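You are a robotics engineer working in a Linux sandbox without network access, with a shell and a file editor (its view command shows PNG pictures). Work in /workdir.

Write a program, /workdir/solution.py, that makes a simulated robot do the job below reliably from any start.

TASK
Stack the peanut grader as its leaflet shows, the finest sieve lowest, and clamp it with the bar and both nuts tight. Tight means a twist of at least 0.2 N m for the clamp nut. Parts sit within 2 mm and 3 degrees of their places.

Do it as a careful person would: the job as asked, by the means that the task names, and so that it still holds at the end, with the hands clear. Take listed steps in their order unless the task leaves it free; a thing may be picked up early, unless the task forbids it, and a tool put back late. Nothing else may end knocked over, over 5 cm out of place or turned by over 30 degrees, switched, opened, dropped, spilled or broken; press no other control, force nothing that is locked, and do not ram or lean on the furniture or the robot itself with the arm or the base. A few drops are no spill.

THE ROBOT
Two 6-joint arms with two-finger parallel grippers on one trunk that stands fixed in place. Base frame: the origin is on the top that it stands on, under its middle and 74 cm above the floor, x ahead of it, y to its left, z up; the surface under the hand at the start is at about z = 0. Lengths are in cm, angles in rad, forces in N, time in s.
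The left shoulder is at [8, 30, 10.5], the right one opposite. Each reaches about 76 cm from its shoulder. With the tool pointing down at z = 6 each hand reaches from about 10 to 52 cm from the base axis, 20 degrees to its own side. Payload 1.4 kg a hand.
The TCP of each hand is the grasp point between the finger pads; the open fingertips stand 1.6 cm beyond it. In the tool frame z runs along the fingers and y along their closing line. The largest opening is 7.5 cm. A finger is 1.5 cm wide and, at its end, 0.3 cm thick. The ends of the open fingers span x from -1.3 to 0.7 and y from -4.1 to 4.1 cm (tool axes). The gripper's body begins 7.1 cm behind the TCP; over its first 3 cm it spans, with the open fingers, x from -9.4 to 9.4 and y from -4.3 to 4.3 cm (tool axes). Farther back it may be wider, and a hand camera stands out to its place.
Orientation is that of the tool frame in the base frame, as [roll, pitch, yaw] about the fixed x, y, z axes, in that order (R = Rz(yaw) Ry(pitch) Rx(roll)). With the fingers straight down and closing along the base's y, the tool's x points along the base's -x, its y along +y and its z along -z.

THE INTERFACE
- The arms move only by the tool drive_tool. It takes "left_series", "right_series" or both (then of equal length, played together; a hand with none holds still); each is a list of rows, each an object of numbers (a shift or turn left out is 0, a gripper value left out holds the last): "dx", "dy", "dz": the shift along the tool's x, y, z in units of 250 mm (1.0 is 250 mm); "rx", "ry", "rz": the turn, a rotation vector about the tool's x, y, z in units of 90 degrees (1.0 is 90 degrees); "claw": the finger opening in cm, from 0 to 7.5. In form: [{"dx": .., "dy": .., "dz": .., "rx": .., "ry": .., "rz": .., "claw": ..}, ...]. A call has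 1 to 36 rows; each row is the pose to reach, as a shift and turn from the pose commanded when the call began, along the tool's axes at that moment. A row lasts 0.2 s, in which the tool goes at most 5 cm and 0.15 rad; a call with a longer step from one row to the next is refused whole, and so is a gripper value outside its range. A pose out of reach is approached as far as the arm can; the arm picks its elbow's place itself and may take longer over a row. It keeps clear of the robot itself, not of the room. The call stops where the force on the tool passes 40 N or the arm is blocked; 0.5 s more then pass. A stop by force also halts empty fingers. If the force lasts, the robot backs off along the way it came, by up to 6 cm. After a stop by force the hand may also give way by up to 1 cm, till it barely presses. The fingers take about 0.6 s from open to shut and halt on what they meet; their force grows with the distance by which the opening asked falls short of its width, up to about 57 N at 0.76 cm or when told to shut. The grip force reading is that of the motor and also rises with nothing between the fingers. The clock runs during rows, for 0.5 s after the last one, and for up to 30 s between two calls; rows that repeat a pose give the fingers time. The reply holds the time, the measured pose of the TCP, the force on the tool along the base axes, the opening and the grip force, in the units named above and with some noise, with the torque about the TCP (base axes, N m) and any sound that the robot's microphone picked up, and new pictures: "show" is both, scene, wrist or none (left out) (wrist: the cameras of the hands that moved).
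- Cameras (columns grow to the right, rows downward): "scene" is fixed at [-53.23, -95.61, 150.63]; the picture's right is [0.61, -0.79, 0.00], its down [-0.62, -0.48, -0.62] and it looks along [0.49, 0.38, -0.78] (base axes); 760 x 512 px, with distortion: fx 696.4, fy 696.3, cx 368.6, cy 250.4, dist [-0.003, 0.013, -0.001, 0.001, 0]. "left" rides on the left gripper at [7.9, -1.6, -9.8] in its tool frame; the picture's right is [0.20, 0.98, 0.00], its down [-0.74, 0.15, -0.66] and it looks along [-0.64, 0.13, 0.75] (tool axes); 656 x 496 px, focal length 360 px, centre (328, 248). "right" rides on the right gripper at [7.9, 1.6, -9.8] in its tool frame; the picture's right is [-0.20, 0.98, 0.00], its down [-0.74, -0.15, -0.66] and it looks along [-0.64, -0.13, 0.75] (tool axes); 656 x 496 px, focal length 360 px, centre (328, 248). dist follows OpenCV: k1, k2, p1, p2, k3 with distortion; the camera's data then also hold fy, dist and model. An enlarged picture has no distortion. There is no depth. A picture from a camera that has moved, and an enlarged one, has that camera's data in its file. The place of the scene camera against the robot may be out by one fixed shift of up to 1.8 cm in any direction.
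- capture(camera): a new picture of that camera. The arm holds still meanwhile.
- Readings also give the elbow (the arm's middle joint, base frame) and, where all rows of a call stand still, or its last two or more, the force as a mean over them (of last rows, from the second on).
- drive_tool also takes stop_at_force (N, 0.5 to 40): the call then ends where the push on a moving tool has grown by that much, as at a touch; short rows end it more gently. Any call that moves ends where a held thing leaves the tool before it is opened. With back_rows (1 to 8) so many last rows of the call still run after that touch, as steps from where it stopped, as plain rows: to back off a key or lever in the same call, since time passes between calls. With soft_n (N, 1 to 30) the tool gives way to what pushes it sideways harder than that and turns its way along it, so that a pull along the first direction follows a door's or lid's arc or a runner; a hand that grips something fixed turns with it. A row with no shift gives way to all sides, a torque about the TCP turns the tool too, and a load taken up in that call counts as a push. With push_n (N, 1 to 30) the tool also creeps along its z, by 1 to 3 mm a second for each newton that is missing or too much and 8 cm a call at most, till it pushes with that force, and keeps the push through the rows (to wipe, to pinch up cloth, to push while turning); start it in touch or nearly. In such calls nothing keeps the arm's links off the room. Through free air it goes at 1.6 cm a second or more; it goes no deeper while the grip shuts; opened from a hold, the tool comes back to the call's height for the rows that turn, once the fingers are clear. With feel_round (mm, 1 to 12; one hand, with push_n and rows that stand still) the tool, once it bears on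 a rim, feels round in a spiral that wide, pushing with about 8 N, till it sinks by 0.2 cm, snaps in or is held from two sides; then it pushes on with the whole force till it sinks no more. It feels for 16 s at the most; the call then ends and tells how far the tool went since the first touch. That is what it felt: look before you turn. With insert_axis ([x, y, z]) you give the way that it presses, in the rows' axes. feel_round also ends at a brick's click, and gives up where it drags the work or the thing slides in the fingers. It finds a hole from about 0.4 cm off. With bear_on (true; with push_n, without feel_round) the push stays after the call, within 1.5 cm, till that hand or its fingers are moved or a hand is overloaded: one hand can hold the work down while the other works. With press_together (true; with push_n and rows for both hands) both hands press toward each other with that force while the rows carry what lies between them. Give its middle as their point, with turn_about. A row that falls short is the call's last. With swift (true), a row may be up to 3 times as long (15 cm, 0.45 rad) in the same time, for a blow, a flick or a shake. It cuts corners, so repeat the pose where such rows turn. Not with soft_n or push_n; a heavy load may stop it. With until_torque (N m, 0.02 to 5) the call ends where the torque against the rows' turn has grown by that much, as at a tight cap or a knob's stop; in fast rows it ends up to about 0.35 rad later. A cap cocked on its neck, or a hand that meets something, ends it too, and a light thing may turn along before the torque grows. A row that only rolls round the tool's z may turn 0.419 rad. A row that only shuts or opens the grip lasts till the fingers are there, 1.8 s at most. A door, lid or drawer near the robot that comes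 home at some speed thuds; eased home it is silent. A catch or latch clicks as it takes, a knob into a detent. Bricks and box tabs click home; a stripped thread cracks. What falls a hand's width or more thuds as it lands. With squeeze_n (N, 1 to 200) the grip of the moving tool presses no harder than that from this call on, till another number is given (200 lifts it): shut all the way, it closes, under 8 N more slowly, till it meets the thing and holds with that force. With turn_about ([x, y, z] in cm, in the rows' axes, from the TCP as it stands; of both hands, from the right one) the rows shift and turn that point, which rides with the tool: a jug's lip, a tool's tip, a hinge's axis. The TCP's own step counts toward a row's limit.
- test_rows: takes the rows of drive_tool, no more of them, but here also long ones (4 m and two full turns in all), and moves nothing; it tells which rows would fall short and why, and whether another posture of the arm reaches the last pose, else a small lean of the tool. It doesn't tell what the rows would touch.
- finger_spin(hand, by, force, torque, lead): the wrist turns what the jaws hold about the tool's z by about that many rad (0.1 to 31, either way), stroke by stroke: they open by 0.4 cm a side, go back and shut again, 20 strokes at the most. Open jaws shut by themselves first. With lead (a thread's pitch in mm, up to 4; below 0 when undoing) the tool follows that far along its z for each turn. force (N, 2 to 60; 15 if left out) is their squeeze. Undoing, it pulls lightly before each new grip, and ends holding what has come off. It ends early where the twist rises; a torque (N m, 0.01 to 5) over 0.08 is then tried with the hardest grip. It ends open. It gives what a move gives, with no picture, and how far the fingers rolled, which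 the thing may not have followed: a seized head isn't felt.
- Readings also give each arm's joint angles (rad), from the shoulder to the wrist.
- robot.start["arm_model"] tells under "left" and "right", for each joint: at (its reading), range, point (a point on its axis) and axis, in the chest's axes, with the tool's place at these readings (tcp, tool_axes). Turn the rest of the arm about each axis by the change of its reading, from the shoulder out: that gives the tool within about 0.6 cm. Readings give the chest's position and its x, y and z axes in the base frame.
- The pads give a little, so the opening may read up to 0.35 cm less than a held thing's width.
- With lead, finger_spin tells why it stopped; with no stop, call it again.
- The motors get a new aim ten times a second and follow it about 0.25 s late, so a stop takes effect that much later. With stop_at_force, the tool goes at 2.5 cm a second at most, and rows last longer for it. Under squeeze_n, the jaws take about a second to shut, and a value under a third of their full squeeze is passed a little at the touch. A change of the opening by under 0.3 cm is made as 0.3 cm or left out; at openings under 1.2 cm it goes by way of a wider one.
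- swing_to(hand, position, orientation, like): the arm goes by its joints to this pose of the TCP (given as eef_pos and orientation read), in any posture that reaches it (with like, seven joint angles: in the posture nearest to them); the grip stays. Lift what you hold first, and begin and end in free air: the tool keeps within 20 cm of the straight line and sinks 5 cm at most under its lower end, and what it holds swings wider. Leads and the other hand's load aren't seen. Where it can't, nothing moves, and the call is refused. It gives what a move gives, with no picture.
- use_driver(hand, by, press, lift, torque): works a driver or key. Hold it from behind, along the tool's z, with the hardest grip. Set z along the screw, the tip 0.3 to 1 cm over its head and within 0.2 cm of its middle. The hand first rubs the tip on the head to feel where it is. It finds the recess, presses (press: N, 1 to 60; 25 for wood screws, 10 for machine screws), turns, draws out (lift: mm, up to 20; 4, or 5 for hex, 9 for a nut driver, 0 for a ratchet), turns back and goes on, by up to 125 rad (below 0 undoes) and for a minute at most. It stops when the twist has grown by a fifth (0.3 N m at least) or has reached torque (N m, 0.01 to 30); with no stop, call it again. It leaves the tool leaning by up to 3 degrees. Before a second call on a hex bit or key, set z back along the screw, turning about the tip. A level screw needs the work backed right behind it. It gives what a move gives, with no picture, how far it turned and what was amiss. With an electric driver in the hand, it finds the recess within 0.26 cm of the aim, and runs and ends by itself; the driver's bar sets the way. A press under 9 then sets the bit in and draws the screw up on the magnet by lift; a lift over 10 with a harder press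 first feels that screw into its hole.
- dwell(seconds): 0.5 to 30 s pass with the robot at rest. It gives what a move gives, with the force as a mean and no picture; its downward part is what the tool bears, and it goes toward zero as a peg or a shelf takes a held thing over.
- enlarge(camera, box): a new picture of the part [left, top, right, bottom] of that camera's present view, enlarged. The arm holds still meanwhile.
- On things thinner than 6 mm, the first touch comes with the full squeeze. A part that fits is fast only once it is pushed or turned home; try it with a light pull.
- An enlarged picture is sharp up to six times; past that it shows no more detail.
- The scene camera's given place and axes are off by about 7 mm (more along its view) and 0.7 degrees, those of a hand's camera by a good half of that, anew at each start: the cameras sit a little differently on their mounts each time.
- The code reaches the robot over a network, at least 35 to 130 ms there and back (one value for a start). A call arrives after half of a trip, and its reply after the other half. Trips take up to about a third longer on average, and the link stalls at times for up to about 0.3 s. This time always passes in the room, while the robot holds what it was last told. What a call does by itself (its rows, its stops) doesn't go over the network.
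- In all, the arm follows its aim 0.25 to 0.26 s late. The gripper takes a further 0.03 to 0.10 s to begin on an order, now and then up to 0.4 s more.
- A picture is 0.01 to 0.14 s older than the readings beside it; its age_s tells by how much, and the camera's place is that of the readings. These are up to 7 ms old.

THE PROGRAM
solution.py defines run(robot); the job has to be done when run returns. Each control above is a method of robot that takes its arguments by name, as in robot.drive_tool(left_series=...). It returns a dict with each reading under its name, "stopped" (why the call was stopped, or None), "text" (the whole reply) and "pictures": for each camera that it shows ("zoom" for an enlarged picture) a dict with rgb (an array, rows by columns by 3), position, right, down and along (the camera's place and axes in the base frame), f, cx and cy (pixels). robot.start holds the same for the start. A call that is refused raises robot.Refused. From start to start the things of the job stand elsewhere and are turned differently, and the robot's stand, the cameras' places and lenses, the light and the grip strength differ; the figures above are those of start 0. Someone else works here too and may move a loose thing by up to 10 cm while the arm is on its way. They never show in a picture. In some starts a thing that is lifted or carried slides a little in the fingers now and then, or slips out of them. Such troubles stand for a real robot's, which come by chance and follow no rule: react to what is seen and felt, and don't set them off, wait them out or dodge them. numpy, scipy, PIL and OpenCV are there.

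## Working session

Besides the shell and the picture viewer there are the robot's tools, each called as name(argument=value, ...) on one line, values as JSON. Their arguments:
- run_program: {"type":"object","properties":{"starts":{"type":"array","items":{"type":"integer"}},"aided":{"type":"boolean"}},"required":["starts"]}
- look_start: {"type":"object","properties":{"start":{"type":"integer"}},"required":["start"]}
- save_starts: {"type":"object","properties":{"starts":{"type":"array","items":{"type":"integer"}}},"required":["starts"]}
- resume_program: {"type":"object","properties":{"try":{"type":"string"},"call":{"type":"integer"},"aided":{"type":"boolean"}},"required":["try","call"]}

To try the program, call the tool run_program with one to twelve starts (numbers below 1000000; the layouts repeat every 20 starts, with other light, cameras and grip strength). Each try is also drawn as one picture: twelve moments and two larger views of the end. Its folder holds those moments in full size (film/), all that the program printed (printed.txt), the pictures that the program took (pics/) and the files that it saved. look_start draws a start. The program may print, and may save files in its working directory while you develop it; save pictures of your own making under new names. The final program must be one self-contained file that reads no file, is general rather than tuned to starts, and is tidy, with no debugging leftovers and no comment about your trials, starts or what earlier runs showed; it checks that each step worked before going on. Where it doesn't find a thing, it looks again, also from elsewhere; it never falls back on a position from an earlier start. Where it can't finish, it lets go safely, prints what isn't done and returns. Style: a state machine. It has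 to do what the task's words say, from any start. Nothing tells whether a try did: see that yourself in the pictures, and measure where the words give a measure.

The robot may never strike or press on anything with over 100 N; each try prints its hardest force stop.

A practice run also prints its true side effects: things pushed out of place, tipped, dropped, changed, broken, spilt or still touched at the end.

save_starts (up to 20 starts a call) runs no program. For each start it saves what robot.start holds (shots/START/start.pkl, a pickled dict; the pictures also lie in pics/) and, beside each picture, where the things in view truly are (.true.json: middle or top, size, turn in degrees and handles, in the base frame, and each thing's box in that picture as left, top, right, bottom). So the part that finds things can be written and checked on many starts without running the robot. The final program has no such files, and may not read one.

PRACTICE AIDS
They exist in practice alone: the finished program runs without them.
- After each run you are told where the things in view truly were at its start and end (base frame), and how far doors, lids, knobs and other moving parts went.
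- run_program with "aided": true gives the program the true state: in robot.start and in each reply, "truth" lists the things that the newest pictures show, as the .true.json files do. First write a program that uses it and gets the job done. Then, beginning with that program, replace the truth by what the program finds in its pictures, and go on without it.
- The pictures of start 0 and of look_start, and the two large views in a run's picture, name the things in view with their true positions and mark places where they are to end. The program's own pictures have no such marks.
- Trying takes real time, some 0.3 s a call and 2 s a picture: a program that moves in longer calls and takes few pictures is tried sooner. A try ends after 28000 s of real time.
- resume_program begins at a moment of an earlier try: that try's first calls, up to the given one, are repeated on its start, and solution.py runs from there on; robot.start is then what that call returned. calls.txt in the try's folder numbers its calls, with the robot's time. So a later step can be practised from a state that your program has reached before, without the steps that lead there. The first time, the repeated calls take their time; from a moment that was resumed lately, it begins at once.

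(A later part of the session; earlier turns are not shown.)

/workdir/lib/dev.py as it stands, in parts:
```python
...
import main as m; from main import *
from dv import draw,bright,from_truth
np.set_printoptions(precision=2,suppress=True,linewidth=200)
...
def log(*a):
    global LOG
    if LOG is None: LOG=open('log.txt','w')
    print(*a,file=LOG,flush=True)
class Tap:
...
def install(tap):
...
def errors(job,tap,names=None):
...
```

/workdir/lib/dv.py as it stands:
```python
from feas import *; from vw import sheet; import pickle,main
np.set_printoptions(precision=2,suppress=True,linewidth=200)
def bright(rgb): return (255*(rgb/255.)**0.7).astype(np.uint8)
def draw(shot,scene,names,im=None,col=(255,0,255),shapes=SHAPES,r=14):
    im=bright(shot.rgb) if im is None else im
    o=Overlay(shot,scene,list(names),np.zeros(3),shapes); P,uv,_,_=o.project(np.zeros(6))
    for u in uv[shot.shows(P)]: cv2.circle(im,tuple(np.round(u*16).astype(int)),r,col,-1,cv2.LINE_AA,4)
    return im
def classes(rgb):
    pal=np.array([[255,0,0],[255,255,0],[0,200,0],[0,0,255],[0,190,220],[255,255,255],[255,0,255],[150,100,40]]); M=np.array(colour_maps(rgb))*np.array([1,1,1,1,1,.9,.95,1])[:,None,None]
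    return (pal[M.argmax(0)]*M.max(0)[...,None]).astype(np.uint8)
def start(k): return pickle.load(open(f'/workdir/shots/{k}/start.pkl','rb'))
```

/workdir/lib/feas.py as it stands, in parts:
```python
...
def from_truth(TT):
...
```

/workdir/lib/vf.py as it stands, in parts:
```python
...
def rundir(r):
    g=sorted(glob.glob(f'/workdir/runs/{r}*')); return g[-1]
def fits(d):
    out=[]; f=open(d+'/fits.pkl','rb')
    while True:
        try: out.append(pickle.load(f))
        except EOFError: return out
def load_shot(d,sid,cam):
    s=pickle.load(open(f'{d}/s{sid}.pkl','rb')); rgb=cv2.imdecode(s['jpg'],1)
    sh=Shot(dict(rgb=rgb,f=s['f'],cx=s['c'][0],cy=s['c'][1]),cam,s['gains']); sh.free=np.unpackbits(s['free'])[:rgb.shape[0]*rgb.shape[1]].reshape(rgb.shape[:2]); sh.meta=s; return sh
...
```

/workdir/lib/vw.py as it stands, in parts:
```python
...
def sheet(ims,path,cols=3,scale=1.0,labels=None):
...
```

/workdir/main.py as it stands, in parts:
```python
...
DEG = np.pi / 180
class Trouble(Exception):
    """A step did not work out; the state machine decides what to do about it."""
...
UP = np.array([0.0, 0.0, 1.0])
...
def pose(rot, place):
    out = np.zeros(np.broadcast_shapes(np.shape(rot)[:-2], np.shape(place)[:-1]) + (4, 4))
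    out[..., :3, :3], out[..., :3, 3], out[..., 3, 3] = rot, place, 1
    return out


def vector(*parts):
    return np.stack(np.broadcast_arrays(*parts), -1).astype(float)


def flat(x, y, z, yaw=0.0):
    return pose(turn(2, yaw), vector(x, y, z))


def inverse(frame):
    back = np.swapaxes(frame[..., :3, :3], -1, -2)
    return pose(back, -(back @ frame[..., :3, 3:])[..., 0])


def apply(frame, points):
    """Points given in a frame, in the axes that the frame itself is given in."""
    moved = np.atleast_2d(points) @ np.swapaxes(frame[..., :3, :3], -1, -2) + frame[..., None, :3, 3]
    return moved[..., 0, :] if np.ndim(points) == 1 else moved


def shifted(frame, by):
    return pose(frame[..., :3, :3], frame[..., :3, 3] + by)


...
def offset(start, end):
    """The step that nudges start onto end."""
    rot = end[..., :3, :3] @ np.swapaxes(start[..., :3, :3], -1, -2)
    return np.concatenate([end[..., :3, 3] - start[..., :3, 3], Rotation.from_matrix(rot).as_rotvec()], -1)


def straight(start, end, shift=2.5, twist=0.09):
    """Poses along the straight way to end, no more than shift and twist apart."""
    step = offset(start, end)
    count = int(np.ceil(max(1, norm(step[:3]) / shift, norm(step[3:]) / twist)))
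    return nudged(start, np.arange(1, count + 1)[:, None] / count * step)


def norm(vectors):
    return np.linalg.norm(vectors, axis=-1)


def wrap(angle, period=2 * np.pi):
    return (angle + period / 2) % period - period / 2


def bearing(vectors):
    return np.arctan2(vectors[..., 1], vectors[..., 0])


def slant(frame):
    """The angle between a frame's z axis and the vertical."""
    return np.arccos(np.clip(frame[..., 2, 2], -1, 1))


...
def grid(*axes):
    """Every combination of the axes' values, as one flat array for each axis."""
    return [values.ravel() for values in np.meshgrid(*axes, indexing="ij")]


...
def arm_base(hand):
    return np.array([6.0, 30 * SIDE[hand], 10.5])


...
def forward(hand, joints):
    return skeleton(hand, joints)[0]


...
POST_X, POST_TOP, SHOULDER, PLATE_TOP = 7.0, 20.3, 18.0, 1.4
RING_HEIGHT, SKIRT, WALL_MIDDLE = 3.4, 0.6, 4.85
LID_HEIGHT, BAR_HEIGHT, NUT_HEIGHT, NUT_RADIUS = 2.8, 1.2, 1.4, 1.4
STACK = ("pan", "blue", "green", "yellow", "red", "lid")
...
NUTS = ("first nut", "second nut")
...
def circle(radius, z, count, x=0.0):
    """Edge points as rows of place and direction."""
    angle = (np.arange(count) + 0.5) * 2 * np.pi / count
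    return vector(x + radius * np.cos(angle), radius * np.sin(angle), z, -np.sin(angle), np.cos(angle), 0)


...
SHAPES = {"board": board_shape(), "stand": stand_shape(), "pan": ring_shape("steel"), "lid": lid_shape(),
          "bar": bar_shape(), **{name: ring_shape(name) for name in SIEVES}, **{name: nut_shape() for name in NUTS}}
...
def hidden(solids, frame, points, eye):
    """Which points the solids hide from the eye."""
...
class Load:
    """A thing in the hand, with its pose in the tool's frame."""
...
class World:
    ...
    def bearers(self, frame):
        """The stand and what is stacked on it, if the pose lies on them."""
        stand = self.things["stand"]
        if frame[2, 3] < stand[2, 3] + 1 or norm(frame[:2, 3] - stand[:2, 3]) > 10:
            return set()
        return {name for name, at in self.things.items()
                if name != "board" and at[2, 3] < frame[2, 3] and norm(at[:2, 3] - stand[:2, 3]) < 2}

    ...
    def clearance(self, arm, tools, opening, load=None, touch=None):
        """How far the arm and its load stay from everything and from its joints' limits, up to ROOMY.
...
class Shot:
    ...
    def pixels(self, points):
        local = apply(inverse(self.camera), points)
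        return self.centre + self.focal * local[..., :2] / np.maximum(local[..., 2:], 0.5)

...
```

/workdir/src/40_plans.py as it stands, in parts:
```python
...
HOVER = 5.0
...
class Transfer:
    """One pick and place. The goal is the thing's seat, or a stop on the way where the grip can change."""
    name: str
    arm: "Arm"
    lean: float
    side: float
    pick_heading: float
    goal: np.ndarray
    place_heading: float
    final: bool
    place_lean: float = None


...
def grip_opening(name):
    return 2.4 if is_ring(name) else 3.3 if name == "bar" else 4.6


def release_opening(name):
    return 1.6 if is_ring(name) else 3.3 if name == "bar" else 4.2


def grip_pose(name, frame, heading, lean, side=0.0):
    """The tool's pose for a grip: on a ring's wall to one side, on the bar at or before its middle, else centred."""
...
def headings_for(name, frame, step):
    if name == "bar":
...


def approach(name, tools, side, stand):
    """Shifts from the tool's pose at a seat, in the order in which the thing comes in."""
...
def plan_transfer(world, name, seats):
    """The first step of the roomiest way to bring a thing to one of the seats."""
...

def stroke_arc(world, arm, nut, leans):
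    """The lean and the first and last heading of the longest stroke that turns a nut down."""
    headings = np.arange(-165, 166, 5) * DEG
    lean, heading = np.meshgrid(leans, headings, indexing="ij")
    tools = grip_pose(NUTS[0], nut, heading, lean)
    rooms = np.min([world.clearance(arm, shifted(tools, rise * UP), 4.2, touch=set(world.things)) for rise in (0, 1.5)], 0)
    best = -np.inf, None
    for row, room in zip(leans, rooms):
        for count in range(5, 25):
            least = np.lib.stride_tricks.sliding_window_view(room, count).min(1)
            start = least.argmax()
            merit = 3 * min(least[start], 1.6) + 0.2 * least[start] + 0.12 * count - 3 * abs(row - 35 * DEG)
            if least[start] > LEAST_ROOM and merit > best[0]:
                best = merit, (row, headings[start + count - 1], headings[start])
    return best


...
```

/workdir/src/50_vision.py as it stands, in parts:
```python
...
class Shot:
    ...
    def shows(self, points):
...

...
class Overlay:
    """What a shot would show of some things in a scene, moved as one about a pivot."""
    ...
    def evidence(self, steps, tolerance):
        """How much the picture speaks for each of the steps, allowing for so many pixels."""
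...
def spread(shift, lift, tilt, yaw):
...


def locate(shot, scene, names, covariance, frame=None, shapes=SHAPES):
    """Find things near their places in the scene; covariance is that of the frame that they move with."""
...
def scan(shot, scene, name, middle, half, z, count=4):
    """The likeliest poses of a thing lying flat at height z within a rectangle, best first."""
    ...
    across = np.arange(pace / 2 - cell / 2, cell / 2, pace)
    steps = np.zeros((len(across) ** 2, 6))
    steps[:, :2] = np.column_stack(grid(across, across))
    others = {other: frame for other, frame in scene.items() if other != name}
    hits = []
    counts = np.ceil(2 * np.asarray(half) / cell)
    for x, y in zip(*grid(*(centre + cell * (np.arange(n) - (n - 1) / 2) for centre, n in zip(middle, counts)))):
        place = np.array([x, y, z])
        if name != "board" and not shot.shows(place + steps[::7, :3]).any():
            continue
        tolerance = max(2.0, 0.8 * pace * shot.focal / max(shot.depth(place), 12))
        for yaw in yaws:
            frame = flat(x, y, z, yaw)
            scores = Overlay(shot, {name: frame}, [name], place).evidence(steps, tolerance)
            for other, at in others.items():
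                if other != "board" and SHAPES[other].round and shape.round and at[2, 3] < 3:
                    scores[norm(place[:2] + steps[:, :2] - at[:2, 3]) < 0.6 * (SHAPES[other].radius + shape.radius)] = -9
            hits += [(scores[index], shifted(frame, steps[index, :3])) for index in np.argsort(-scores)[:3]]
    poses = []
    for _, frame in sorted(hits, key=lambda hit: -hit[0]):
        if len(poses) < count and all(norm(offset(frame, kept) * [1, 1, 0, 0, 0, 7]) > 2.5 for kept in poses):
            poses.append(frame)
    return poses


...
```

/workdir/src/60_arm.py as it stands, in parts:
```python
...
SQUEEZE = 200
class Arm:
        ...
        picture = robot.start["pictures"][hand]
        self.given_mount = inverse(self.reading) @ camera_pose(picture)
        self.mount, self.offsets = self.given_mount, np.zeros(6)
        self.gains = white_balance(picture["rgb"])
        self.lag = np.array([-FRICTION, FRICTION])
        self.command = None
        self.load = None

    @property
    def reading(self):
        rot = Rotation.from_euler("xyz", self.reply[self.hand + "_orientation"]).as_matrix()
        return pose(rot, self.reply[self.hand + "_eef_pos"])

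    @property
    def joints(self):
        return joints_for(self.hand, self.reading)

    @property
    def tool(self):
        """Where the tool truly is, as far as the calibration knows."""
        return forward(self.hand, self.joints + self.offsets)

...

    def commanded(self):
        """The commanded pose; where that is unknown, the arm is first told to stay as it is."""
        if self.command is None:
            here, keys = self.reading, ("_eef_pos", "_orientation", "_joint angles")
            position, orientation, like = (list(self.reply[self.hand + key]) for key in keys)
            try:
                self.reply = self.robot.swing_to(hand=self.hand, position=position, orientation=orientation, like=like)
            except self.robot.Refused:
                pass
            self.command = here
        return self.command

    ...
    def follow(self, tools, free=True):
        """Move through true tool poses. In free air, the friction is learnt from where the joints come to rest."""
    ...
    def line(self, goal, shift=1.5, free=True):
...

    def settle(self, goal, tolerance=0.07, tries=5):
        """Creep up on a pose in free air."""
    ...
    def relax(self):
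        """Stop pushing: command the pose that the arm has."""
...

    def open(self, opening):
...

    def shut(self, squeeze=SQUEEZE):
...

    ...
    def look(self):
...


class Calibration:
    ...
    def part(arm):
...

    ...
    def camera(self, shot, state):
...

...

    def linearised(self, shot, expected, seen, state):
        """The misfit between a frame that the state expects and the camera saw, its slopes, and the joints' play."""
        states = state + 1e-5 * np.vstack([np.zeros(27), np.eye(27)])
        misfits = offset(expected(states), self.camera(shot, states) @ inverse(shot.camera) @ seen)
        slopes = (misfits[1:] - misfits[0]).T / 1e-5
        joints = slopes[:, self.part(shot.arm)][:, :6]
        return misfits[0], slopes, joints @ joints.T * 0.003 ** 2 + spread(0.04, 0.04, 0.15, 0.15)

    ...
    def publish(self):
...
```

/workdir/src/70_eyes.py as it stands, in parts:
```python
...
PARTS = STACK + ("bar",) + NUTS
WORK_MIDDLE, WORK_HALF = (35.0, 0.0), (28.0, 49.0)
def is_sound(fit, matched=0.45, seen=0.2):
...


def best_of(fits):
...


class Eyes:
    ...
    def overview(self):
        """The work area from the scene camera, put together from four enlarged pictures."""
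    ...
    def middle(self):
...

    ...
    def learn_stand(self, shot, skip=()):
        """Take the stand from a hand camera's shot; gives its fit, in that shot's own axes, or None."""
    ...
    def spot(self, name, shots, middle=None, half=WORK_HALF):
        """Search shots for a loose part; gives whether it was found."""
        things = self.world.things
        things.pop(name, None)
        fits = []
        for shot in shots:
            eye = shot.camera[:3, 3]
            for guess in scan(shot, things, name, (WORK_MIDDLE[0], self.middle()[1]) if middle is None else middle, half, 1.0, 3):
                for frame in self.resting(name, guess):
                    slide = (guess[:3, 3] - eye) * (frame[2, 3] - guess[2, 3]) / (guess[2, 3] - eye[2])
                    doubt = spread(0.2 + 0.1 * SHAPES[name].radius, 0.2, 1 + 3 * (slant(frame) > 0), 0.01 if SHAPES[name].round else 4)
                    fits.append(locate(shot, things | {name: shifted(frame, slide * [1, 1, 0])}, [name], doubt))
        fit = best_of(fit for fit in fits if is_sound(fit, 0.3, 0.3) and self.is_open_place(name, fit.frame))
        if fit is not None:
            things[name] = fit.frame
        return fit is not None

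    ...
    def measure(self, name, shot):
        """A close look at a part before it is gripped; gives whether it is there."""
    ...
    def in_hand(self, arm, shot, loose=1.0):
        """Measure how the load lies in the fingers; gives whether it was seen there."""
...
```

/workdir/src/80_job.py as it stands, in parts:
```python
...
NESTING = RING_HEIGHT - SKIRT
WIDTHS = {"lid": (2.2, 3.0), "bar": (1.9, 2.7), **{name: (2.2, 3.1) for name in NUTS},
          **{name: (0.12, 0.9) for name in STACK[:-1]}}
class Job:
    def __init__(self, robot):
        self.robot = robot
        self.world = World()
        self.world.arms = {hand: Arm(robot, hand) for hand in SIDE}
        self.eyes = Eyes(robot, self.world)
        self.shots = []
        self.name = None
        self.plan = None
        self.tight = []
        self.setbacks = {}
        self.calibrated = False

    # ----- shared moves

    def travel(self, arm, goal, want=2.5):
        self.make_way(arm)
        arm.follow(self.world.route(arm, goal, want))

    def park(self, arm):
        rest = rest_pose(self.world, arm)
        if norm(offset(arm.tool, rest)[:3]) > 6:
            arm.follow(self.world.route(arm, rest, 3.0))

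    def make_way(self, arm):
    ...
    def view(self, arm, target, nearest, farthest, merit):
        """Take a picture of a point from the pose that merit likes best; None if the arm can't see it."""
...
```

```bash
cd /workdir; python - <<'E'
import re
p='src/70_eyes.py'; s=open(p).read()
s=s.replace('''            for guess in scan(shot, things, name, (WORK_MIDDLE[0], self.middle()[1]) if middle is None else middle, half, 1.0, 3):
''','''            for guess in scan(shot, things, name, (WORK_MIDDLE[0], self.middle()[1]) if middle is None else middle, half, 1.0, 3):
''')
s+='''
    def placed(self, name, shot, stand, expected):
        """A part's pose on the stand, in the stand's axes, from a shot that shows the stand at that pose; or None."""
        change = stand @ inverse(self.world.things["stand"])
        scene = {other: change @ frame for other, frame in self.world.things.items()} | {name: stand @ expected}
        yaw = 0.01 if SHAPES[name].round else 2
        fit = locate(shot, scene, [name], spread(0.2, 0.2, 1.5, yaw))
        if not is_sound(fit, 0.7):
            fit = best_of([fit, locate(shot, scene, [name], spread(0.6, 0.6, 5, 3 * yaw))])
        return inverse(stand) @ fit.frame if is_sound(fit, 0.45) else None
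'''
open(p,'w').write(s)
p='src/50_vision.py'; s=open(p).read()
s=s.replace('''        if name != "board" and not shot.shows(place + steps[::7, :3]).any():
            continue
''','''        rays = shot.camera[:3, 3] - place - steps[:, :3]
        usable = (rays[:, 2] > 0.36 * norm(rays)) | (name == "stand")
        if name != "board" and not (shot.shows(place + steps[:, :3]) & usable).any():
            continue
''').replace('''            scores = Overlay(shot, {name: frame}, [name], place).evidence(steps, tolerance)
''','''            scores = np.where(usable, Overlay(shot, {name: frame}, [name], place).evidence(steps, tolerance), -9)
''').replace('''for index in np.argsort(-scores)[:3]]''','''for index in np.argsort(-scores)[:3] if scores[index] > -9]''')
open(p,'w').write(s)
p='src/60_arm.py'; s=open(p).read()
s=s.replace('''    def linearised(self''','''    def loosen(self, shift, yaw):
        """Allow for the stand having been pushed a little."""
        self.covariance[24:, 24:] += np.diag(np.square([shift, shift, yaw]))

    def linearised(self''')
s=s.replace('''    def commanded(self):''','''    @property
    def twist(self):
        """The torque on the tool about the vertical."""
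        return self.reply[self.hand + "_wrist_torque"][2]

    def commanded(self):''')
open(p,'w').write(s)
p='src/40_plans.py'; s=open(p).read()
s=s.replace("    final: bool\n    place_lean: float = None\n","    final: bool\n")
s=s.replace('''def stroke_arc(''','''def tool_for(load, goal, like):
    """The tool's pose that brings the load to a goal, headed about as the given pose is."""
    yaw = bearing((inverse(goal) @ like @ load.frame)[..., :3, 0])
    return goal @ flat(0, 0, 0, yaw if SHAPES[load.name].round else np.pi * np.round(yaw / np.pi)) @ inverse(load.frame)


def orbit(tool, frame, angles):
    """The tool's poses as it turns about a frame's z axis."""
    return frame @ flat(0, 0, 0, angles) @ inverse(frame) @ tool


def stroke_arc(''')
open(p,'w').write(s)
p='src/80_job.py'; s=open(p).read()
s=s.replace('''        self.calibrated = False

''','''        self.calibrated = False
        self.target = None
        self.trouble = None

    def work(self):
        state = self.survey
        while state is not None:
            try:
                state = state()
            except (Trouble, self.robot.Refused) as trouble:
                self.trouble, state = trouble, self.recover

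''')
s+='''
    # ----- picking a part up

    def choose(self):
        """Take up the first piece of the job that is not done yet."""
        for self.name in PARTS:
            if self.name not in self.world.built:
                return self.reach if self.name in self.world.things else self.find
            if self.name in NUTS and self.name not in self.tight:
                return self.take_nut
        return self.finish

    def find(self):
        """Look for the part in an overview, then with the hands' cameras all over the table."""
        eyes, arms = self.eyes, self.world.arms
        for arm in arms.values():
            self.park(arm)
        if eyes.spot(self.name, [eyes.overview()]):
            return self.reach
        targets = apply(self.world.things["board"], vector(*grid([-36, -18, 0, 18, 36], [-14, 14]), 0))
        for target in targets[np.argsort(targets[:, 1])]:
            for arm in sorted(arms.values(), key=lambda arm: norm(target - arm_base(arm.hand))):
                shot = self.view(arm, target, 24, 36, lambda tools: -(tools @ arm.mount)[:, 2, 2])
                if shot is not None:
                    if eyes.spot(self.name, [shot], target[:2], (21, 21)):
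                        return self.reach
                    break
        eyes.empty_places = []
        raise Trouble(f"the {self.name} is nowhere to be seen")

    def seats(self):
        """The poses in which the part may end, in the stand's axes."""
        things, name = self.world.things, self.name
        if name in STACK:
            level = STACK.index(name)
            below = apply(inverse(things["stand"]), things[STACK[level - 1] if level else "stand"][:3, 3])
            return [flat(*0.5 * below[:2], PLATE_TOP + NESTING * level)]
        if name == "bar":
            return [flat(0, 0, SHOULDER)]
        taken = [apply(inverse(things["stand"]), things[nut][:3, 3])[0] for nut in NUTS if nut in self.world.built]
        return [flat(x, 0, SHOULDER + BAR_HEIGHT) for x in (POST_X, -POST_X) if all(x * other < 0 for other in taken)]

    def grip(self):
        plan = self.plan
        heading = plan.pick_heading
        if plan.name == "bar":
            headings = headings_for("bar", self.world.things["bar"], 5)
            heading = headings[np.abs(wrap(headings - heading)).argmin()]
        return grip_pose(plan.name, self.world.things[plan.name], heading, plan.lean, plan.side)

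    def reach(self):
        """Choose a grip, go above it and look whether the part lies as thought."""
        world, name = self.world, self.name
        stand = world.things["stand"]
        self.plan = plan = plan_transfer(world, name, [stand @ seat for seat in self.seats()])
        plan.goal = inverse(stand) @ plan.goal
        plan.arm.open(grip_opening(name))
        thought = world.things[name]
        self.travel(plan.arm, shifted(self.grip(), HOVER * UP))
        shot = plan.arm.look()
        if not self.eyes.measure(name, shot):
            self.eyes.empty_places.append((name, thought[:2, 3]))
            self.note_setback()
            return self.reach if self.eyes.spot(name, [shot], thought[:2, 3], (14, 14)) else self.find
        rooms = world.clearance(plan.arm, shifted(self.grip(), np.outer([0, 2, HOVER], UP)), grip_opening(name),
                                touch=world.bearers(world.things[name]) | {name})
        if norm(world.things[name][:3, 3] - thought[:3, 3]) > 1.5 or rooms.min() < 0:
            self.note_setback()
            return self.reach
        return self.grasp

    def grasp(self):
        """Close the fingers on the part, lift it and see how it lies in them."""
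        world, name, arm = self.world, self.name, self.plan.arm
        grip = self.grip()
        arm.line(shifted(grip, 3.2 * UP))
        arm.settle(shifted(grip, 3.2 * UP), 0.15, 2)
        if not self.eyes.measure(name, arm.look()) or norm(offset(grip, self.grip())[:3]) > 1:
            raise Trouble(f"the {name} has moved")
        grip = self.grip()
        arm.follow(np.concatenate([straight(arm.tool, shifted(grip, 2.4 * UP), 1.0), shifted(grip, np.outer([1.6, 0.8, 0.2, 0], UP))]))
        arm.shut(NUT_SQUEEZE if name in NUTS else SQUEEZE)
        if not self.holds(arm):
            raise Trouble(f"the fingers missed the {name}")
        arm.load = Load(name, inverse(grip) @ world.things.pop(name))
        arm.line(shifted(arm.tool, (HOVER - 2) * UP))
        if not (self.holds(arm) and self.eyes.in_hand(arm, arm.look(), 1.5)):
            raise Trouble(f"the {name} is not in the hand")
        return self.carry

    def holds(self, arm):
        least, most = WIDTHS[self.name]
        return least < arm.opening < most

    # ----- putting it in its place

    def seat_tool(self, stand):
        plan = self.plan
        goal = stand @ plan.goal
        return tool_for(plan.arm.load, goal, grip_pose(plan.name, goal, plan.place_heading, plan.lean, plan.side))

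    def sight(self):
        """Measure load and stand in one picture; gives the step from the load to its goal."""
        arm = self.plan.arm
        shot = arm.look()
        stand = self.eyes.learn_stand(shot)
        if stand is None or not self.eyes.in_hand(arm, shot):
            raise Trouble(f"the {'stand' if stand is None else self.name} is out of sight")
        self.target = self.seat_tool(stand.frame)
        return offset(arm.tool @ arm.load.frame, self.target @ arm.load.frame)

    def carry(self):
        """Bring the part to where its way in begins."""
        world, plan, arm = self.world, self.plan, self.plan.arm
        stand = world.things["stand"]
        if plan.final and plan.name in NUTS:
            arc = stroke_arc(world, arm, stand @ plan.goal, [plan.lean])[1]
            plan.place_heading, plan.sweep = arc[1], arc[1] - arc[2]
        self.target = self.seat_tool(stand)
        shifts = approach(plan.name, self.target, plan.side, stand) if plan.final else np.outer([2.5, 0], UP)
        self.travel(arm, shifted(self.target, shifts[0]), 2.0)
        if not plan.final and plan.goal[2, 3] < 1:
            return self.set_down
        self.sight()
        if len(shifts) > 2:
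            arm.follow(np.concatenate([straight(start, end, 1.2) for start, end in zip(
                [arm.tool, *shifted(self.target, shifts[1:-2])], shifted(self.target, shifts[1:-1]))]))
        return self.align

    def gap(self):
        """How far above its goal the load first meets something."""
        if not self.plan.final:
            return 0.0
        return SKIRT if self.name in STACK else POST_TOP - self.plan.goal[2, 3]

    def align(self):
        """Hover just above the goal till the picture shows the part square over it."""
        arm = self.plan.arm
        hover = (self.gap() + 0.35) * UP
        for attempt in range(7):
            error = self.sight() + np.r_[hover, 0, 0, 0]
            worst = norm(error[:2]) + (abs(error[5]) * POST_X if self.name == "bar" else 0)
            if worst < 0.07 + 0.015 * attempt and abs(error[2]) < 0.25 and norm(error[3:5]) < 1.2 * DEG:
                break
            arm.line(shifted(self.target, hover), 0.6)
            arm.settle(shifted(self.target, hover), 0.04, 4)
        return self.start_nut if self.name in NUTS and self.plan.final else self.lower

    def lower(self):
        """Bring the part down onto its seat and check that it got there."""
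        arm = self.plan.arm
        arm.line(shifted(self.target, -0.3 * UP), 0.3, free=False)
        self.eyes.calibration.loosen(0.05, 0.3 * DEG)
        error = self.sight()
        if error[2] > -0.25:
            return self.release
        self.note_setback()
        arm.line(shifted(arm.tool, (self.gap() + 0.5 + error[2]) * UP), 0.5)
        return self.align

    def set_down(self):
        self.plan.arm.line(shifted(self.target, -0.4 * UP), 0.6, free=False)
        return self.release

    def let_go(self, arm):
        """Open the fingers and lift them off the part."""
        arm.relax()
        arm.open(release_opening(self.name))
        if arm.load is not None:
            self.world.things[arm.load.name], arm.load = arm.tool @ arm.load.frame, None
        arm.line(shifted(arm.tool, 3.0 * UP), 1.0)

    def release(self):
        """Let go and check how the part sits."""
        world, plan, name, arm = self.world, self.plan, self.name, self.plan.arm
        self.let_go(arm)
        shot = arm.look()
        if not plan.final:
            return self.reach if self.eyes.measure(name, shot) else self.find
        expected = inverse(world.things["stand"]) @ world.things[name]
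        seat = plan.goal @ flat(0, 0, 0, bearing(expected[:3, 0]))
        stand = self.eyes.learn_stand(shot)
        found = stand and self.eyes.placed(name, shot, stand.frame, seat)
        if found is None:
            raise Trouble(f"the {name} is not where it was put")
        error = offset(seat, found)
        if norm(error[:2]) > 0.35 or abs(error[2]) > 0.22 or slant(found) > 2.3 * DEG:
            world.things[name] = world.things["stand"] @ found
            self.note_setback()
            return self.reach
        world.things[name] = world.things["stand"] @ flat(*found[:2, 3], seat[2, 3], bearing(found[:3, 0]))
        world.built.append(name)
        return self.choose

    def note_setback(self):
        self.setbacks[self.name] = self.setbacks.get(self.name, 0) + 1
        if self.setbacks[self.name] > 8:
            raise Trouble(f"the {self.name} gave too much trouble")

    def start_nut(self):
        return None

    def recover(self):
        print("trouble:", self.trouble)
        return None
'''
s=s.replace("WIDTHS =","NUT_SQUEEZE = 20\nWIDTHS =")
open(p,'w').write(s)
p='src/40_plans.py'; s=open(p).read()
s=s.replace("    final: bool\n","    final: bool\n    sweep: float = 0.0\n")
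open(p,'w').write(s)
E
cat >> lib/dev.py <<'E'
def true_rel(tap,name):
    """true pose of a part in the true stand's axes"""
    if not tap.truth: return ''
    L=from_truth(tap.truth)
    c=[k for k in (NUTS if name in NUTS else [name]) if k in L]
    if 'stand' in L: tap.stand=L['stand']
    if not c or not hasattr(tap,'stand'): return ''
    k=max(c,key=lambda k:L[k][2,3]); return f'TRUE {apply(inverse(tap.stand),L[k][:3,3])} tilt {slant(L[k])/DEG:.0f}'
def snapshot(job):
    w=job.world
    return dict(things=dict(w.things),built=list(w.built),state=job.eyes.calibration.state.copy(),cov=job.eyes.calibration.covariance.copy(),scene=job.eyes.scene_camera,sg=job.eyes.scene_gains,
      arms={h:dict(lag=a.lag.copy(),command=a.command,load=a.load,gains=a.gains,given_mount=a.given_mount) for h,a in w.arms.items()},tight=list(job.tight),name=job.name)
STATES=[]
def instrument(tap,stop=None):
    def wrapm(cls,n,post):
        f=getattr(cls,n)
        def g(s,*a,**k):
            r=f(s,*a,**k); post(s,r,*a); return r
        g.__name__=n; setattr(cls,n,g)
    wrapm(Job,'sight',lambda s,r:log(f'    sight [{tap.n}] {r[:3]} {r[3:]/DEG} load {s.plan.arm.load.frame[:3,3]} F {s.plan.arm.reply[s.plan.arm.hand+"_wrist_force"]} {true_rel(tap,s.name)}'))
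    wrapm(Eyes,'placed',lambda s,r,n,*a:log(f'    placed [{tap.n}] {n}',None if r is None else f'{r[:3,3]} tilt {slant(r)/DEG:.1f}',true_rel(tap,n)))
    wrapm(Arm,'shut',lambda s,r,*a:log(f'    shut [{tap.n}] {s.opening}'))
    pt=m.plan_transfer
    def pt_(*a):
        p=pt(*a); log(f'    plan {p.name} {p.arm.hand} lean {p.lean/DEG:.0f} side {p.side} pick {p.pick_heading/DEG:.0f} place {p.place_heading/DEG:.0f} final {p.final} goal {p.goal[:3,3]}'); return p
    m.plan_transfer=pt_
def drive(robot,stop=lambda job,name:False,resume=None):
    tap=Tap(robot); install(tap); instrument(tap); job=Job(tap); st=job.survey; seq=[]
    if resume:
        S=pickle.load(open(resume,'rb')); w=job.world; w.things=S['things']; w.built=S['built']; job.tight=S['tight']; c=job.eyes.calibration; c.state=S['state']; c.covariance=S['cov']
        job.eyes.scene_camera=S['scene']; job.calibrated=True; job.eyes.scene_gains=S['sg']
        for h,a in w.arms.items(): a.__dict__.update(S['arms'][h])
        c.publish(); st=job.choose
    try:
      while st is not None:
        nm=st.__name__
        if nm=='choose': pickle.dump(snapshot(job),open(f'snap{tap.n}.pkl','wb'))
        if stop(job,nm): break
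        log(f'{nm} {job.name} [{tap.n}] t={tap.t:.0f} cpu={time.process_time():.0f}'); seq.append((nm,job.name))
        try: st=st()
        except (Trouble,tap.Refused) as e:
            log('  TROUBLE',e); print(f'[{tap.n}] {nm}: {e}'); job.trouble,st=e,job.recover
        if nm=='take_stock': log('  ',errors(job,tap),'MISSING',[n for n in PARTS if n not in job.world.things])
    except Exception: traceback.print_exc(file=sys.stdout); log(traceback.format_exc())
    print('built',len(job.world.built),'tight',len(job.tight),'setbacks',job.setbacks,'calls',tap.n,'t',tap.t,f'cpu {time.process_time():.0f}')
    return job
E
sed -i 's/^from dv import draw,bright,from_truth/from feas import from_truth/' lib/dev.py
cat > solution.py <<'E'
import sys; sys.path.insert(0,'/workdir/lib')
from dev import *
def run(robot):
    drive(robot)
E
./build.sh; python -c "import main"; grep -n "^class\|^def" lib/feas.py
```

```text
3:class A:
6:def from_truth(TT):
20:def layout(k): return from_truth(json.load(open(f'/workdir/shots/{k}/pics/000_scene.true.json'))['things'])
```

run_program(starts=[4], aided=true)

```text
start 4: the program ran to its end; ended at 99 s after 45 calls; force stops 0; side effects: grader pan is still touched; picture: runs/014_start4/film.png
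truly, at the start (base frame, cm): grader stand middle [37.0, 0.0, 11.4], turned -90.0 degrees; catch pan middle [20.8, -17.5, 2.9], turned 94.0 degrees; blue sieve middle [51.4, 30.0, 2.9], turned -151.0 degrees; green sieve middle [49.5, -29.6, 2.9], turned -153.0 degrees; yellow sieve middle [21.8, 16.5, 2.9], turned 165.0 degrees; red sieve middle [36.0, 28.2, 2.9], turned -167.0 degrees; grader lid middle [26.7, -35.6, 2.6], turned 82.0 degrees; clamp bar middle [19.8, -4.2, 1.8], turned -43.0 degrees; clamp nut middle [21.9, 30.2, 1.9], turned 135.0 degrees; clamp nut middle [46.2, -16.4, 1.9], turned 38.0 degrees; peanut grader board middle [37.0, 0.0, 0.6], turned -90.0 degrees; peanut grader leaflet middle [64.2, 0.0, 13.3], turned -90.0 degrees
truly, at the end (base frame, cm): grader stand middle [37.0, 0.0, 11.4], turned -90.0 degrees; catch pan middle [28.6, -0.4, 5.4], turned 142.0 degrees; blue sieve middle [51.4, 30.0, 2.9], turned -151.0 degrees; green sieve middle [49.5, -29.6, 2.9], turned -153.0 degrees; yellow sieve middle [21.8, 16.5, 2.9], turned 165.0 degrees; red sieve middle [29.1, 31.4, 2.9], turned -166.0 degrees; grader lid middle [26.7, -35.6, 2.6], turned 82.0 degrees; clamp bar middle [19.8, -4.2, 1.8], turned -43.0 degrees; clamp nut middle [21.9, 30.2, 1.9], turned 135.0 degrees; clamp nut middle [46.2, -16.4, 1.9], turned 38.0 degrees; peanut grader board middle [37.0, 0.0, 0.6], turned -90.0 degrees; peanut grader leaflet middle [64.2, 0.0, 13.3], turned -90.0 degrees
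[45] carry: the stand is out of sight
trouble: the stand is out of sight
built 0 tight 0 setbacks {} calls 45 t 98.7 cpu 17
```

```bash
cd /workdir; grep -n -A60 "^choose" runs/014_start4/log.txt | cut -c1-200; N=$(grep -c " fit " runs/014_start4/log.txt); echo $N
```

```text
356:choose None [33] t=64 cpu=16
357-reach pan [33] t=64 cpu=16
358-    plan pan right lean 40 side 1.0 pick 20 place 70 final True goal [37.38 -0.23  2.6 ]
359-        fit 351 s15 pan ev 1.00 m 0.79 seen 0.91 step [-0.08  0.2  -0.09] [-0.61  0.59  0.  ]
360-        fit 352 s15 pan ev 1.00 m 0.78 seen 0.91 step [-0.09  0.2  -0.2 ] [-0.24  0.5  -0.  ]
361-        fit 353 s15 pan ev 1.01 m 0.78 seen 0.91 step [-0.07  0.19  0.04] [-0.1  11.73  0.  ]
362-grasp pan [36] t=85 cpu=16
363-        fit 354 s16 pan ev 1.04 m 0.69 seen 0.96 step [-0.05 -0.01  0.04] [-0.07  0.3   0.  ]
364-        fit 355 s16 pan ev 1.03 m 0.69 seen 0.96 step [-0.06 -0.   -0.17] [-0.28  0.75  0.  ]
365-        fit 356 s16 pan ev 1.04 m 0.68 seen 0.96 step [-0.05 -0.01  0.08] [-0.17 12.01  0.  ]
366-    shut [41] 0.34
367-        fit 357 s17 pan ev 1.20 m 0.86 seen 0.73 step [-0.2  -0.16  0.03] [ 0.74 -1.42 -0.59]
368-carry pan [43] t=94 cpu=16
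369-        fit 358 s18 stand ev 0.12 m 0.68 seen 0.08 step [ 0.09 -0.12  0.2 ] [ 0.26 -0.2   0.07]
370-        fit 359 s18 stand ev 0.11 m 0.55 seen 0.08 step [ 1.43  1.07 -0.51] [-1.22 -0.6  -1.46]
371-        fit 360 s18 stand ev 0.13 m 0.56 seen 0.08 step [0.05 0.25 0.03] [ 0.25  0.3  -0.96]
372-        fit 361 s18 stand ev 0.14 m 0.61 seen 0.04 step [0.79 0.04 0.38] [ 1.6   1.31 -2.5 ]
373-        fit 362 s18 stand ev 0.22 m 0.45 seen 0.05 step [-0.44  0.05 -0.91] [-1.17  1.31  0.13]
374-        fit 363 s18 stand ev 0.17 m 0.55 seen 0.05 step [ 0.31  0.53 -1.66] [ 1.01  1.85 -5.01]
375-        fit 364 s18 stand ev 0.18 m 0.56 seen 0.04 step [ 0.32  0.03 -0.47] [ 0.08  1.13 -0.96]
376-        fit 365 s18 stand ev 0.07 m 0.43 seen 0.21 step [ 0.48 -0.11  0.41] [-0.81  0.78 -6.06]
377-        fit 366 s18 stand ev 0.09 m 0.46 seen 0.21 step [-0.04  0.   -0.03] [ 0.21 -0.15 -0.8 ]
378-        fit 367 s18 stand ev 0.13 m 0.20 seen 0.12 step [-0.23  0.3  -0.96] [ 1.72  1.51 -2.06]
379-        fit 368 s18 stand ev 0.12 m 0.26 seen 0.13 step [ 0.13 -0.26 -0.01] [-0.46 -0.68 -0.79]
380-  TROUBLE the stand is out of sight
381-recover pan [45] t=99 cpu=17
369
```

```bash
cd /workdir; python lib/vf.py 014_start4 351 354 357 358
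```

```text
(no output)
```

View /workdir/view/a.png

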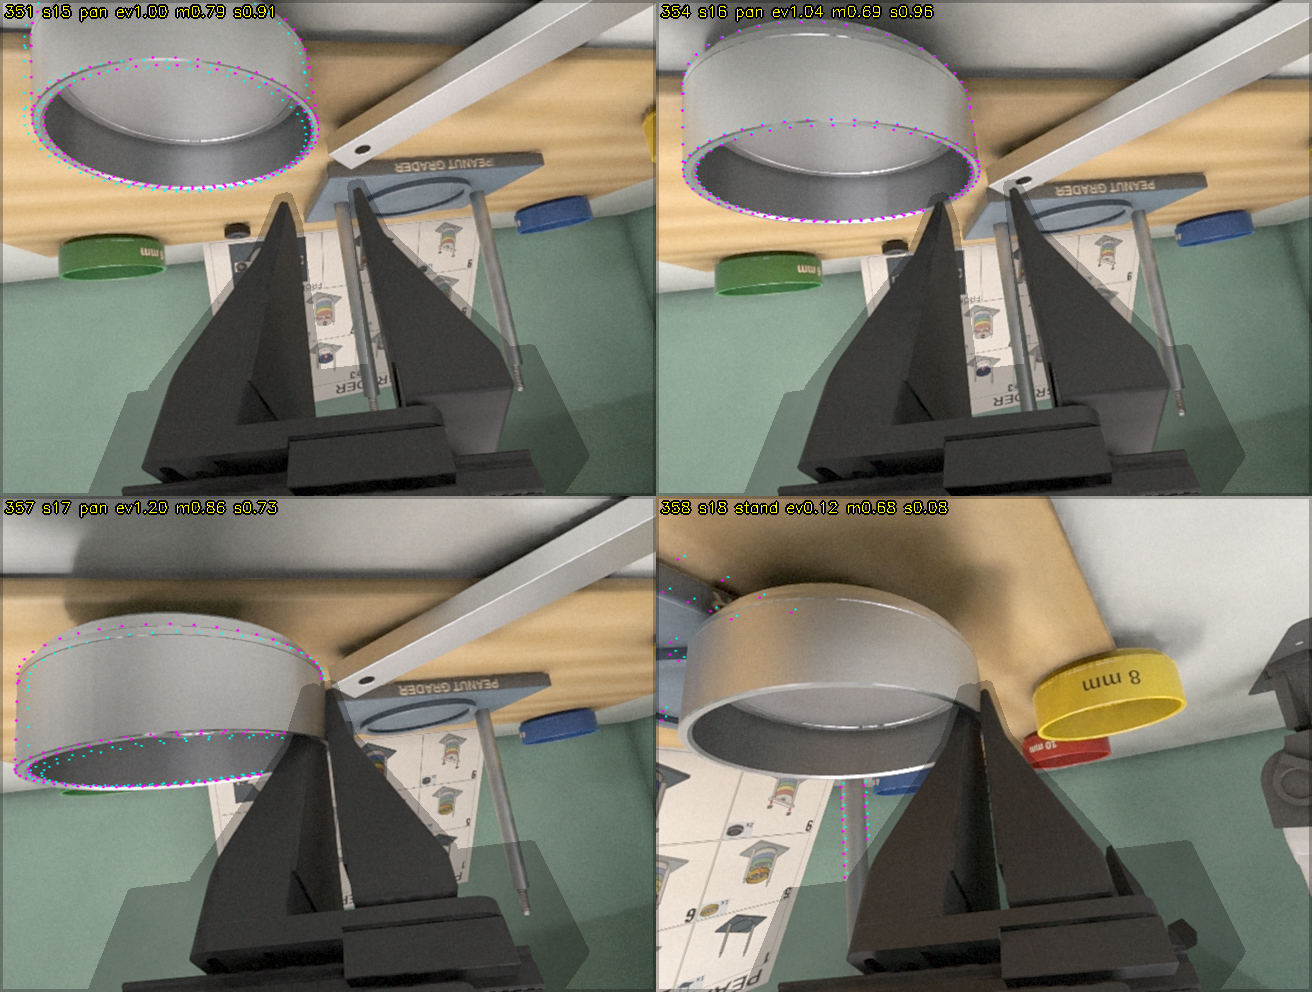

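```bash
cd /workdir; cat > /tmp/a.py <<'E'
import sys; sys.path.insert(0,'/workdir/lib')
from vf import *
d=rundir('014'); F=fits(d)
for i in (354,357,358):
    sh=load_shot(d,F[i][0],F[i][1]); print([{k:v for k,v in t.items() if k!='box'} for t in sh.meta['truth'] if 'pan' in t['name']])
sc=F[358][2]; sh=load_shot(d,F[358][0],F[358][1])
f=locate(sh,sc,['pan'],spread(.6,.6,7,.01)); print(f.step[:3],f.step[3:]/DEG,f.matched,f.evidence, slant(f.frame)/DEG)
sheet([draw(sh,sc|{'pan':f.frame},['pan'],draw(sh,sc,['pan'],None,(0,255,255)))],'/workdir/view/a.png',1,1.5)
E
python /tmp/a.py; tail -12 runs/014_start4/calls.txt | cut -c1-250
```

```text
[{'name': 'catch pan', 'centre': [20.8, -17.5, 2.9], 'size': [10.0, 10.0, 3.4], 'yaw': 94.0, 'tilt': 0, 'foot_top_z': [1.2, 4.6]}]
[{'name': 'catch pan', 'centre': [20.5, -17.5, 6.0], 'size': [10.0, 10.0, 3.4], 'yaw': 90.0, 'tilt': 2, 'foot_top_z': [4.1, 7.8]}]
[{'name': 'catch pan', 'centre': [28.6, -0.4, 5.4], 'size': [10.0, 10.0, 3.4], 'yaw': 142.0, 'tilt': 5, 'foot_top_z': [3.3, 7.6]}]
[ 0.61 -0.19 -2.28] [-6.82  6.17 -0.  ] 0.48084481443988025 1.1272264 10.242500286419963
34 77.0 s drive_tool
35 83.9 s drive_tool
36 84.7 s drive_tool
37 86.5 s drive_tool
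38 87.5 s drive_tool
39 88.3 s drive_tool
40 90.6 s drive_tool
41 91.9 s drive_tool
42 93.3 s drive_tool
43 94.2 s drive_tool
44 97.8 s drive_tool
45 98.7 s drive_tool
```

View /workdir/runs/014_start4/film.png

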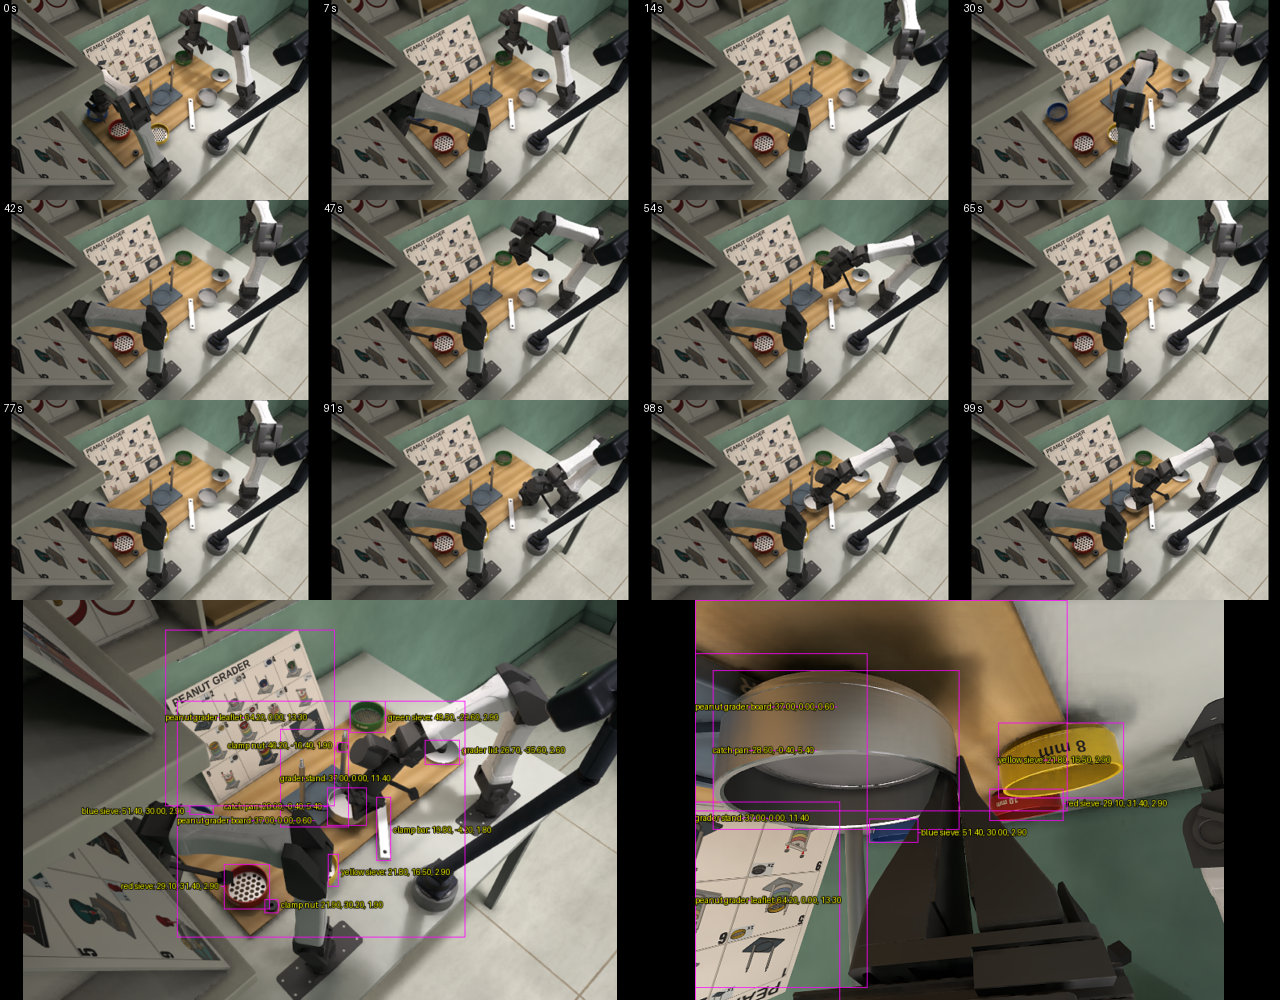

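```bash
cd /workdir; cat > /tmp/a.py <<'E'
import sys; sys.path.insert(0,'/workdir/lib')
from vf import *
d=rundir('014'); F=fits(d)
sc=F[358][2]; sh=load_shot(d,F[358][0],F[358][1]); S=pickle.load(open(d+'/snap33.pkl','rb'))
tool=forward('right',sh.meta['joints']+S['state'][12:18]); frame=sc['pan']; pad=apply(tool,np.array([0,0,.8])); axes=np.kron(np.eye(2),tool[:3,:3]); ims=[]
for sl in ([.6,.23,.6,3.2,8,3.2],[.7,.15,.7,3,8,3],[1,.2,1,4,10,4],[1,.2,1,4,10,4]):
    t0=time.time(); grip=pose(frame[:3,:3],pad); cov=axes@np.diag(np.square(np.array(sl)*[1,1,1,DEG,DEG,DEG]))@axes.T
    f=locate(sh,sc,['pan'],cov,grip); fr=f.frame@inverse(grip)@frame; st=axes.T@f.step
    print(st[:3],st[3:]/DEG,f.matched,f.evidence, slant(fr)/DEG, apply(fr,np.array([0,0,1.7])),time.time()-t0)
    ims.append(draw(sh,sc|{'pan':fr},['pan'],draw(sh,sc,['pan'],None,(0,255,255))))
sheet(ims,'/workdir/view/a.png',2,1)
E
python /tmp/a.py
```

```text
[0.38 0.   0.85] [ 0.54 -5.57 -0.77] 0.7180392896413619 0.8015069 4.509524669031018 [29.36 -0.4   5.5 ] 0.18179798126220703
[0.38 0.05 0.81] [ 0.56 -5.52 -0.53] 0.7584046706157649 0.8184592 4.424377956223566 [29.29 -0.43  5.52] 0.021786212921142578
[ 0.88 -0.28  1.73] [-3.46  8.9   1.97] 0.42477588802503363 0.92719233 10.756283257185146 [29.57 -0.52  4.13] 0.023598194122314453
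[ 0.79 -0.57  1.98] [-3.46  8.69  1.48] 0.45212124776965357 1.0523283 10.460310283616161 [29.93 -0.39  4.01] 0.023651838302612305
```

View /workdir/view/a.png

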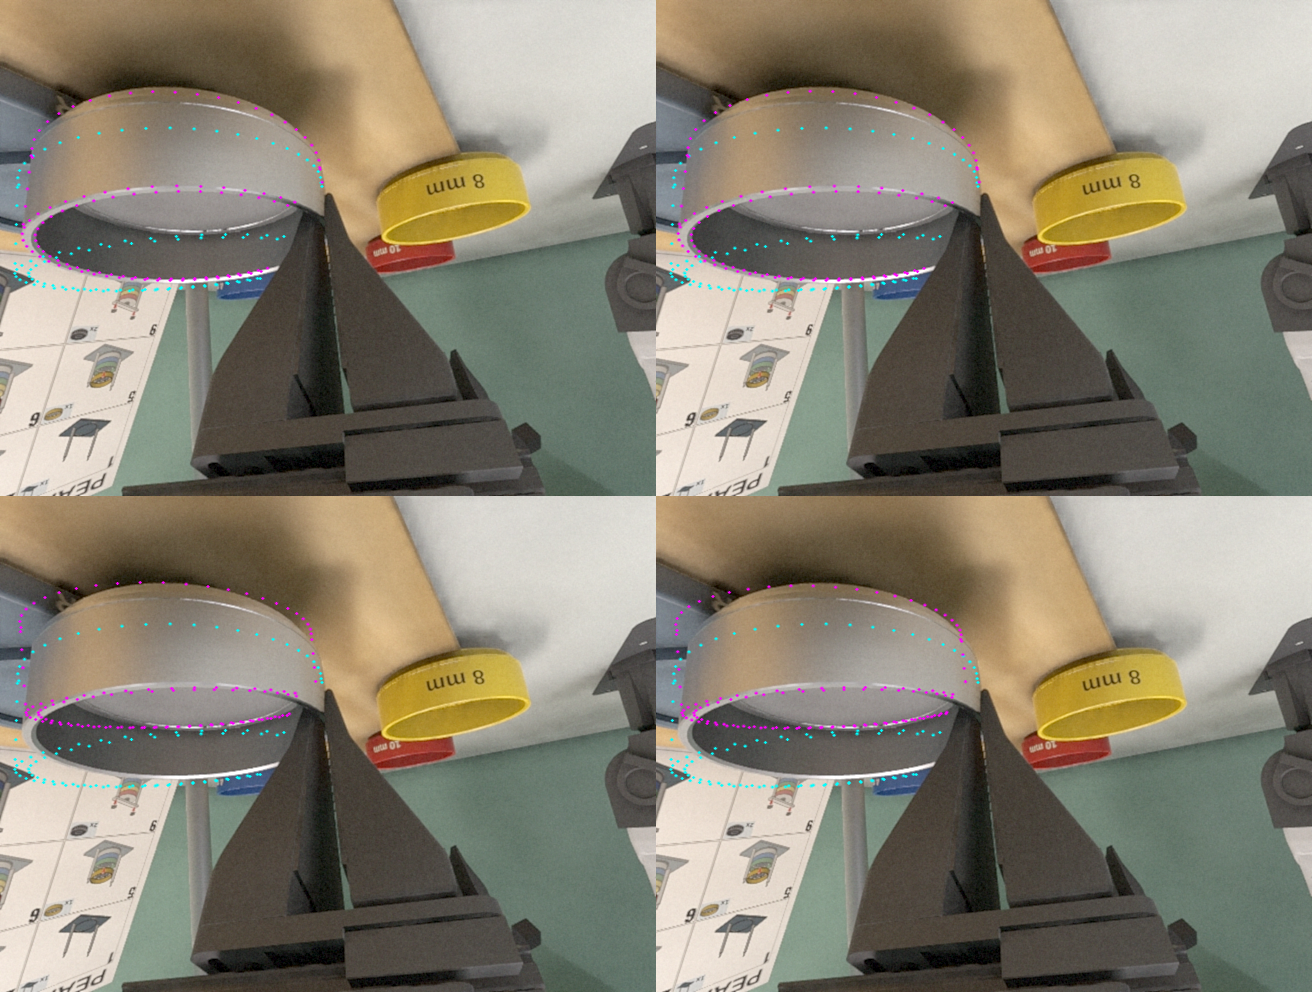

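```bash
cd /workdir; cat > /tmp/a.py <<'E'
import sys; sys.path.insert(0,'/workdir/lib')
from vf import *
d=rundir('014'); F=fits(d); ims=[]
for i in (351,354):
    sc=F[i][2]; sh=load_shot(d,F[i][0],F[i][1]); fr=F[i][7].frame; im=bright(sh.rgb); K=3; im=cv2.resize(im[:260,:360],None,fx=K,fy=K,interpolation=cv2.INTER_CUBIC)
    for r,z,col in ((4.71,.6,(255,0,0)),(4.71,.9,(0,255,0)),(5,.6,(255,0,255)),(5,.9,(0,255,255)),(4.6,0,(255,255,0))):
        P=apply(fr,circle(r,z,60)[:,:3]); P=P[~hidden(SHAPES['pan'].solids,fr,P,sh.camera[:3,3])]
        for u in sh.pixels(P): cv2.circle(im,tuple(np.round((u+.5)*K-.5).astype(int)),2,col,-1)
    ims.append(im)
sheet(ims,'/workdir/view/a.png',1,.9)
E
python /tmp/a.py
```

```text
(no output)
```

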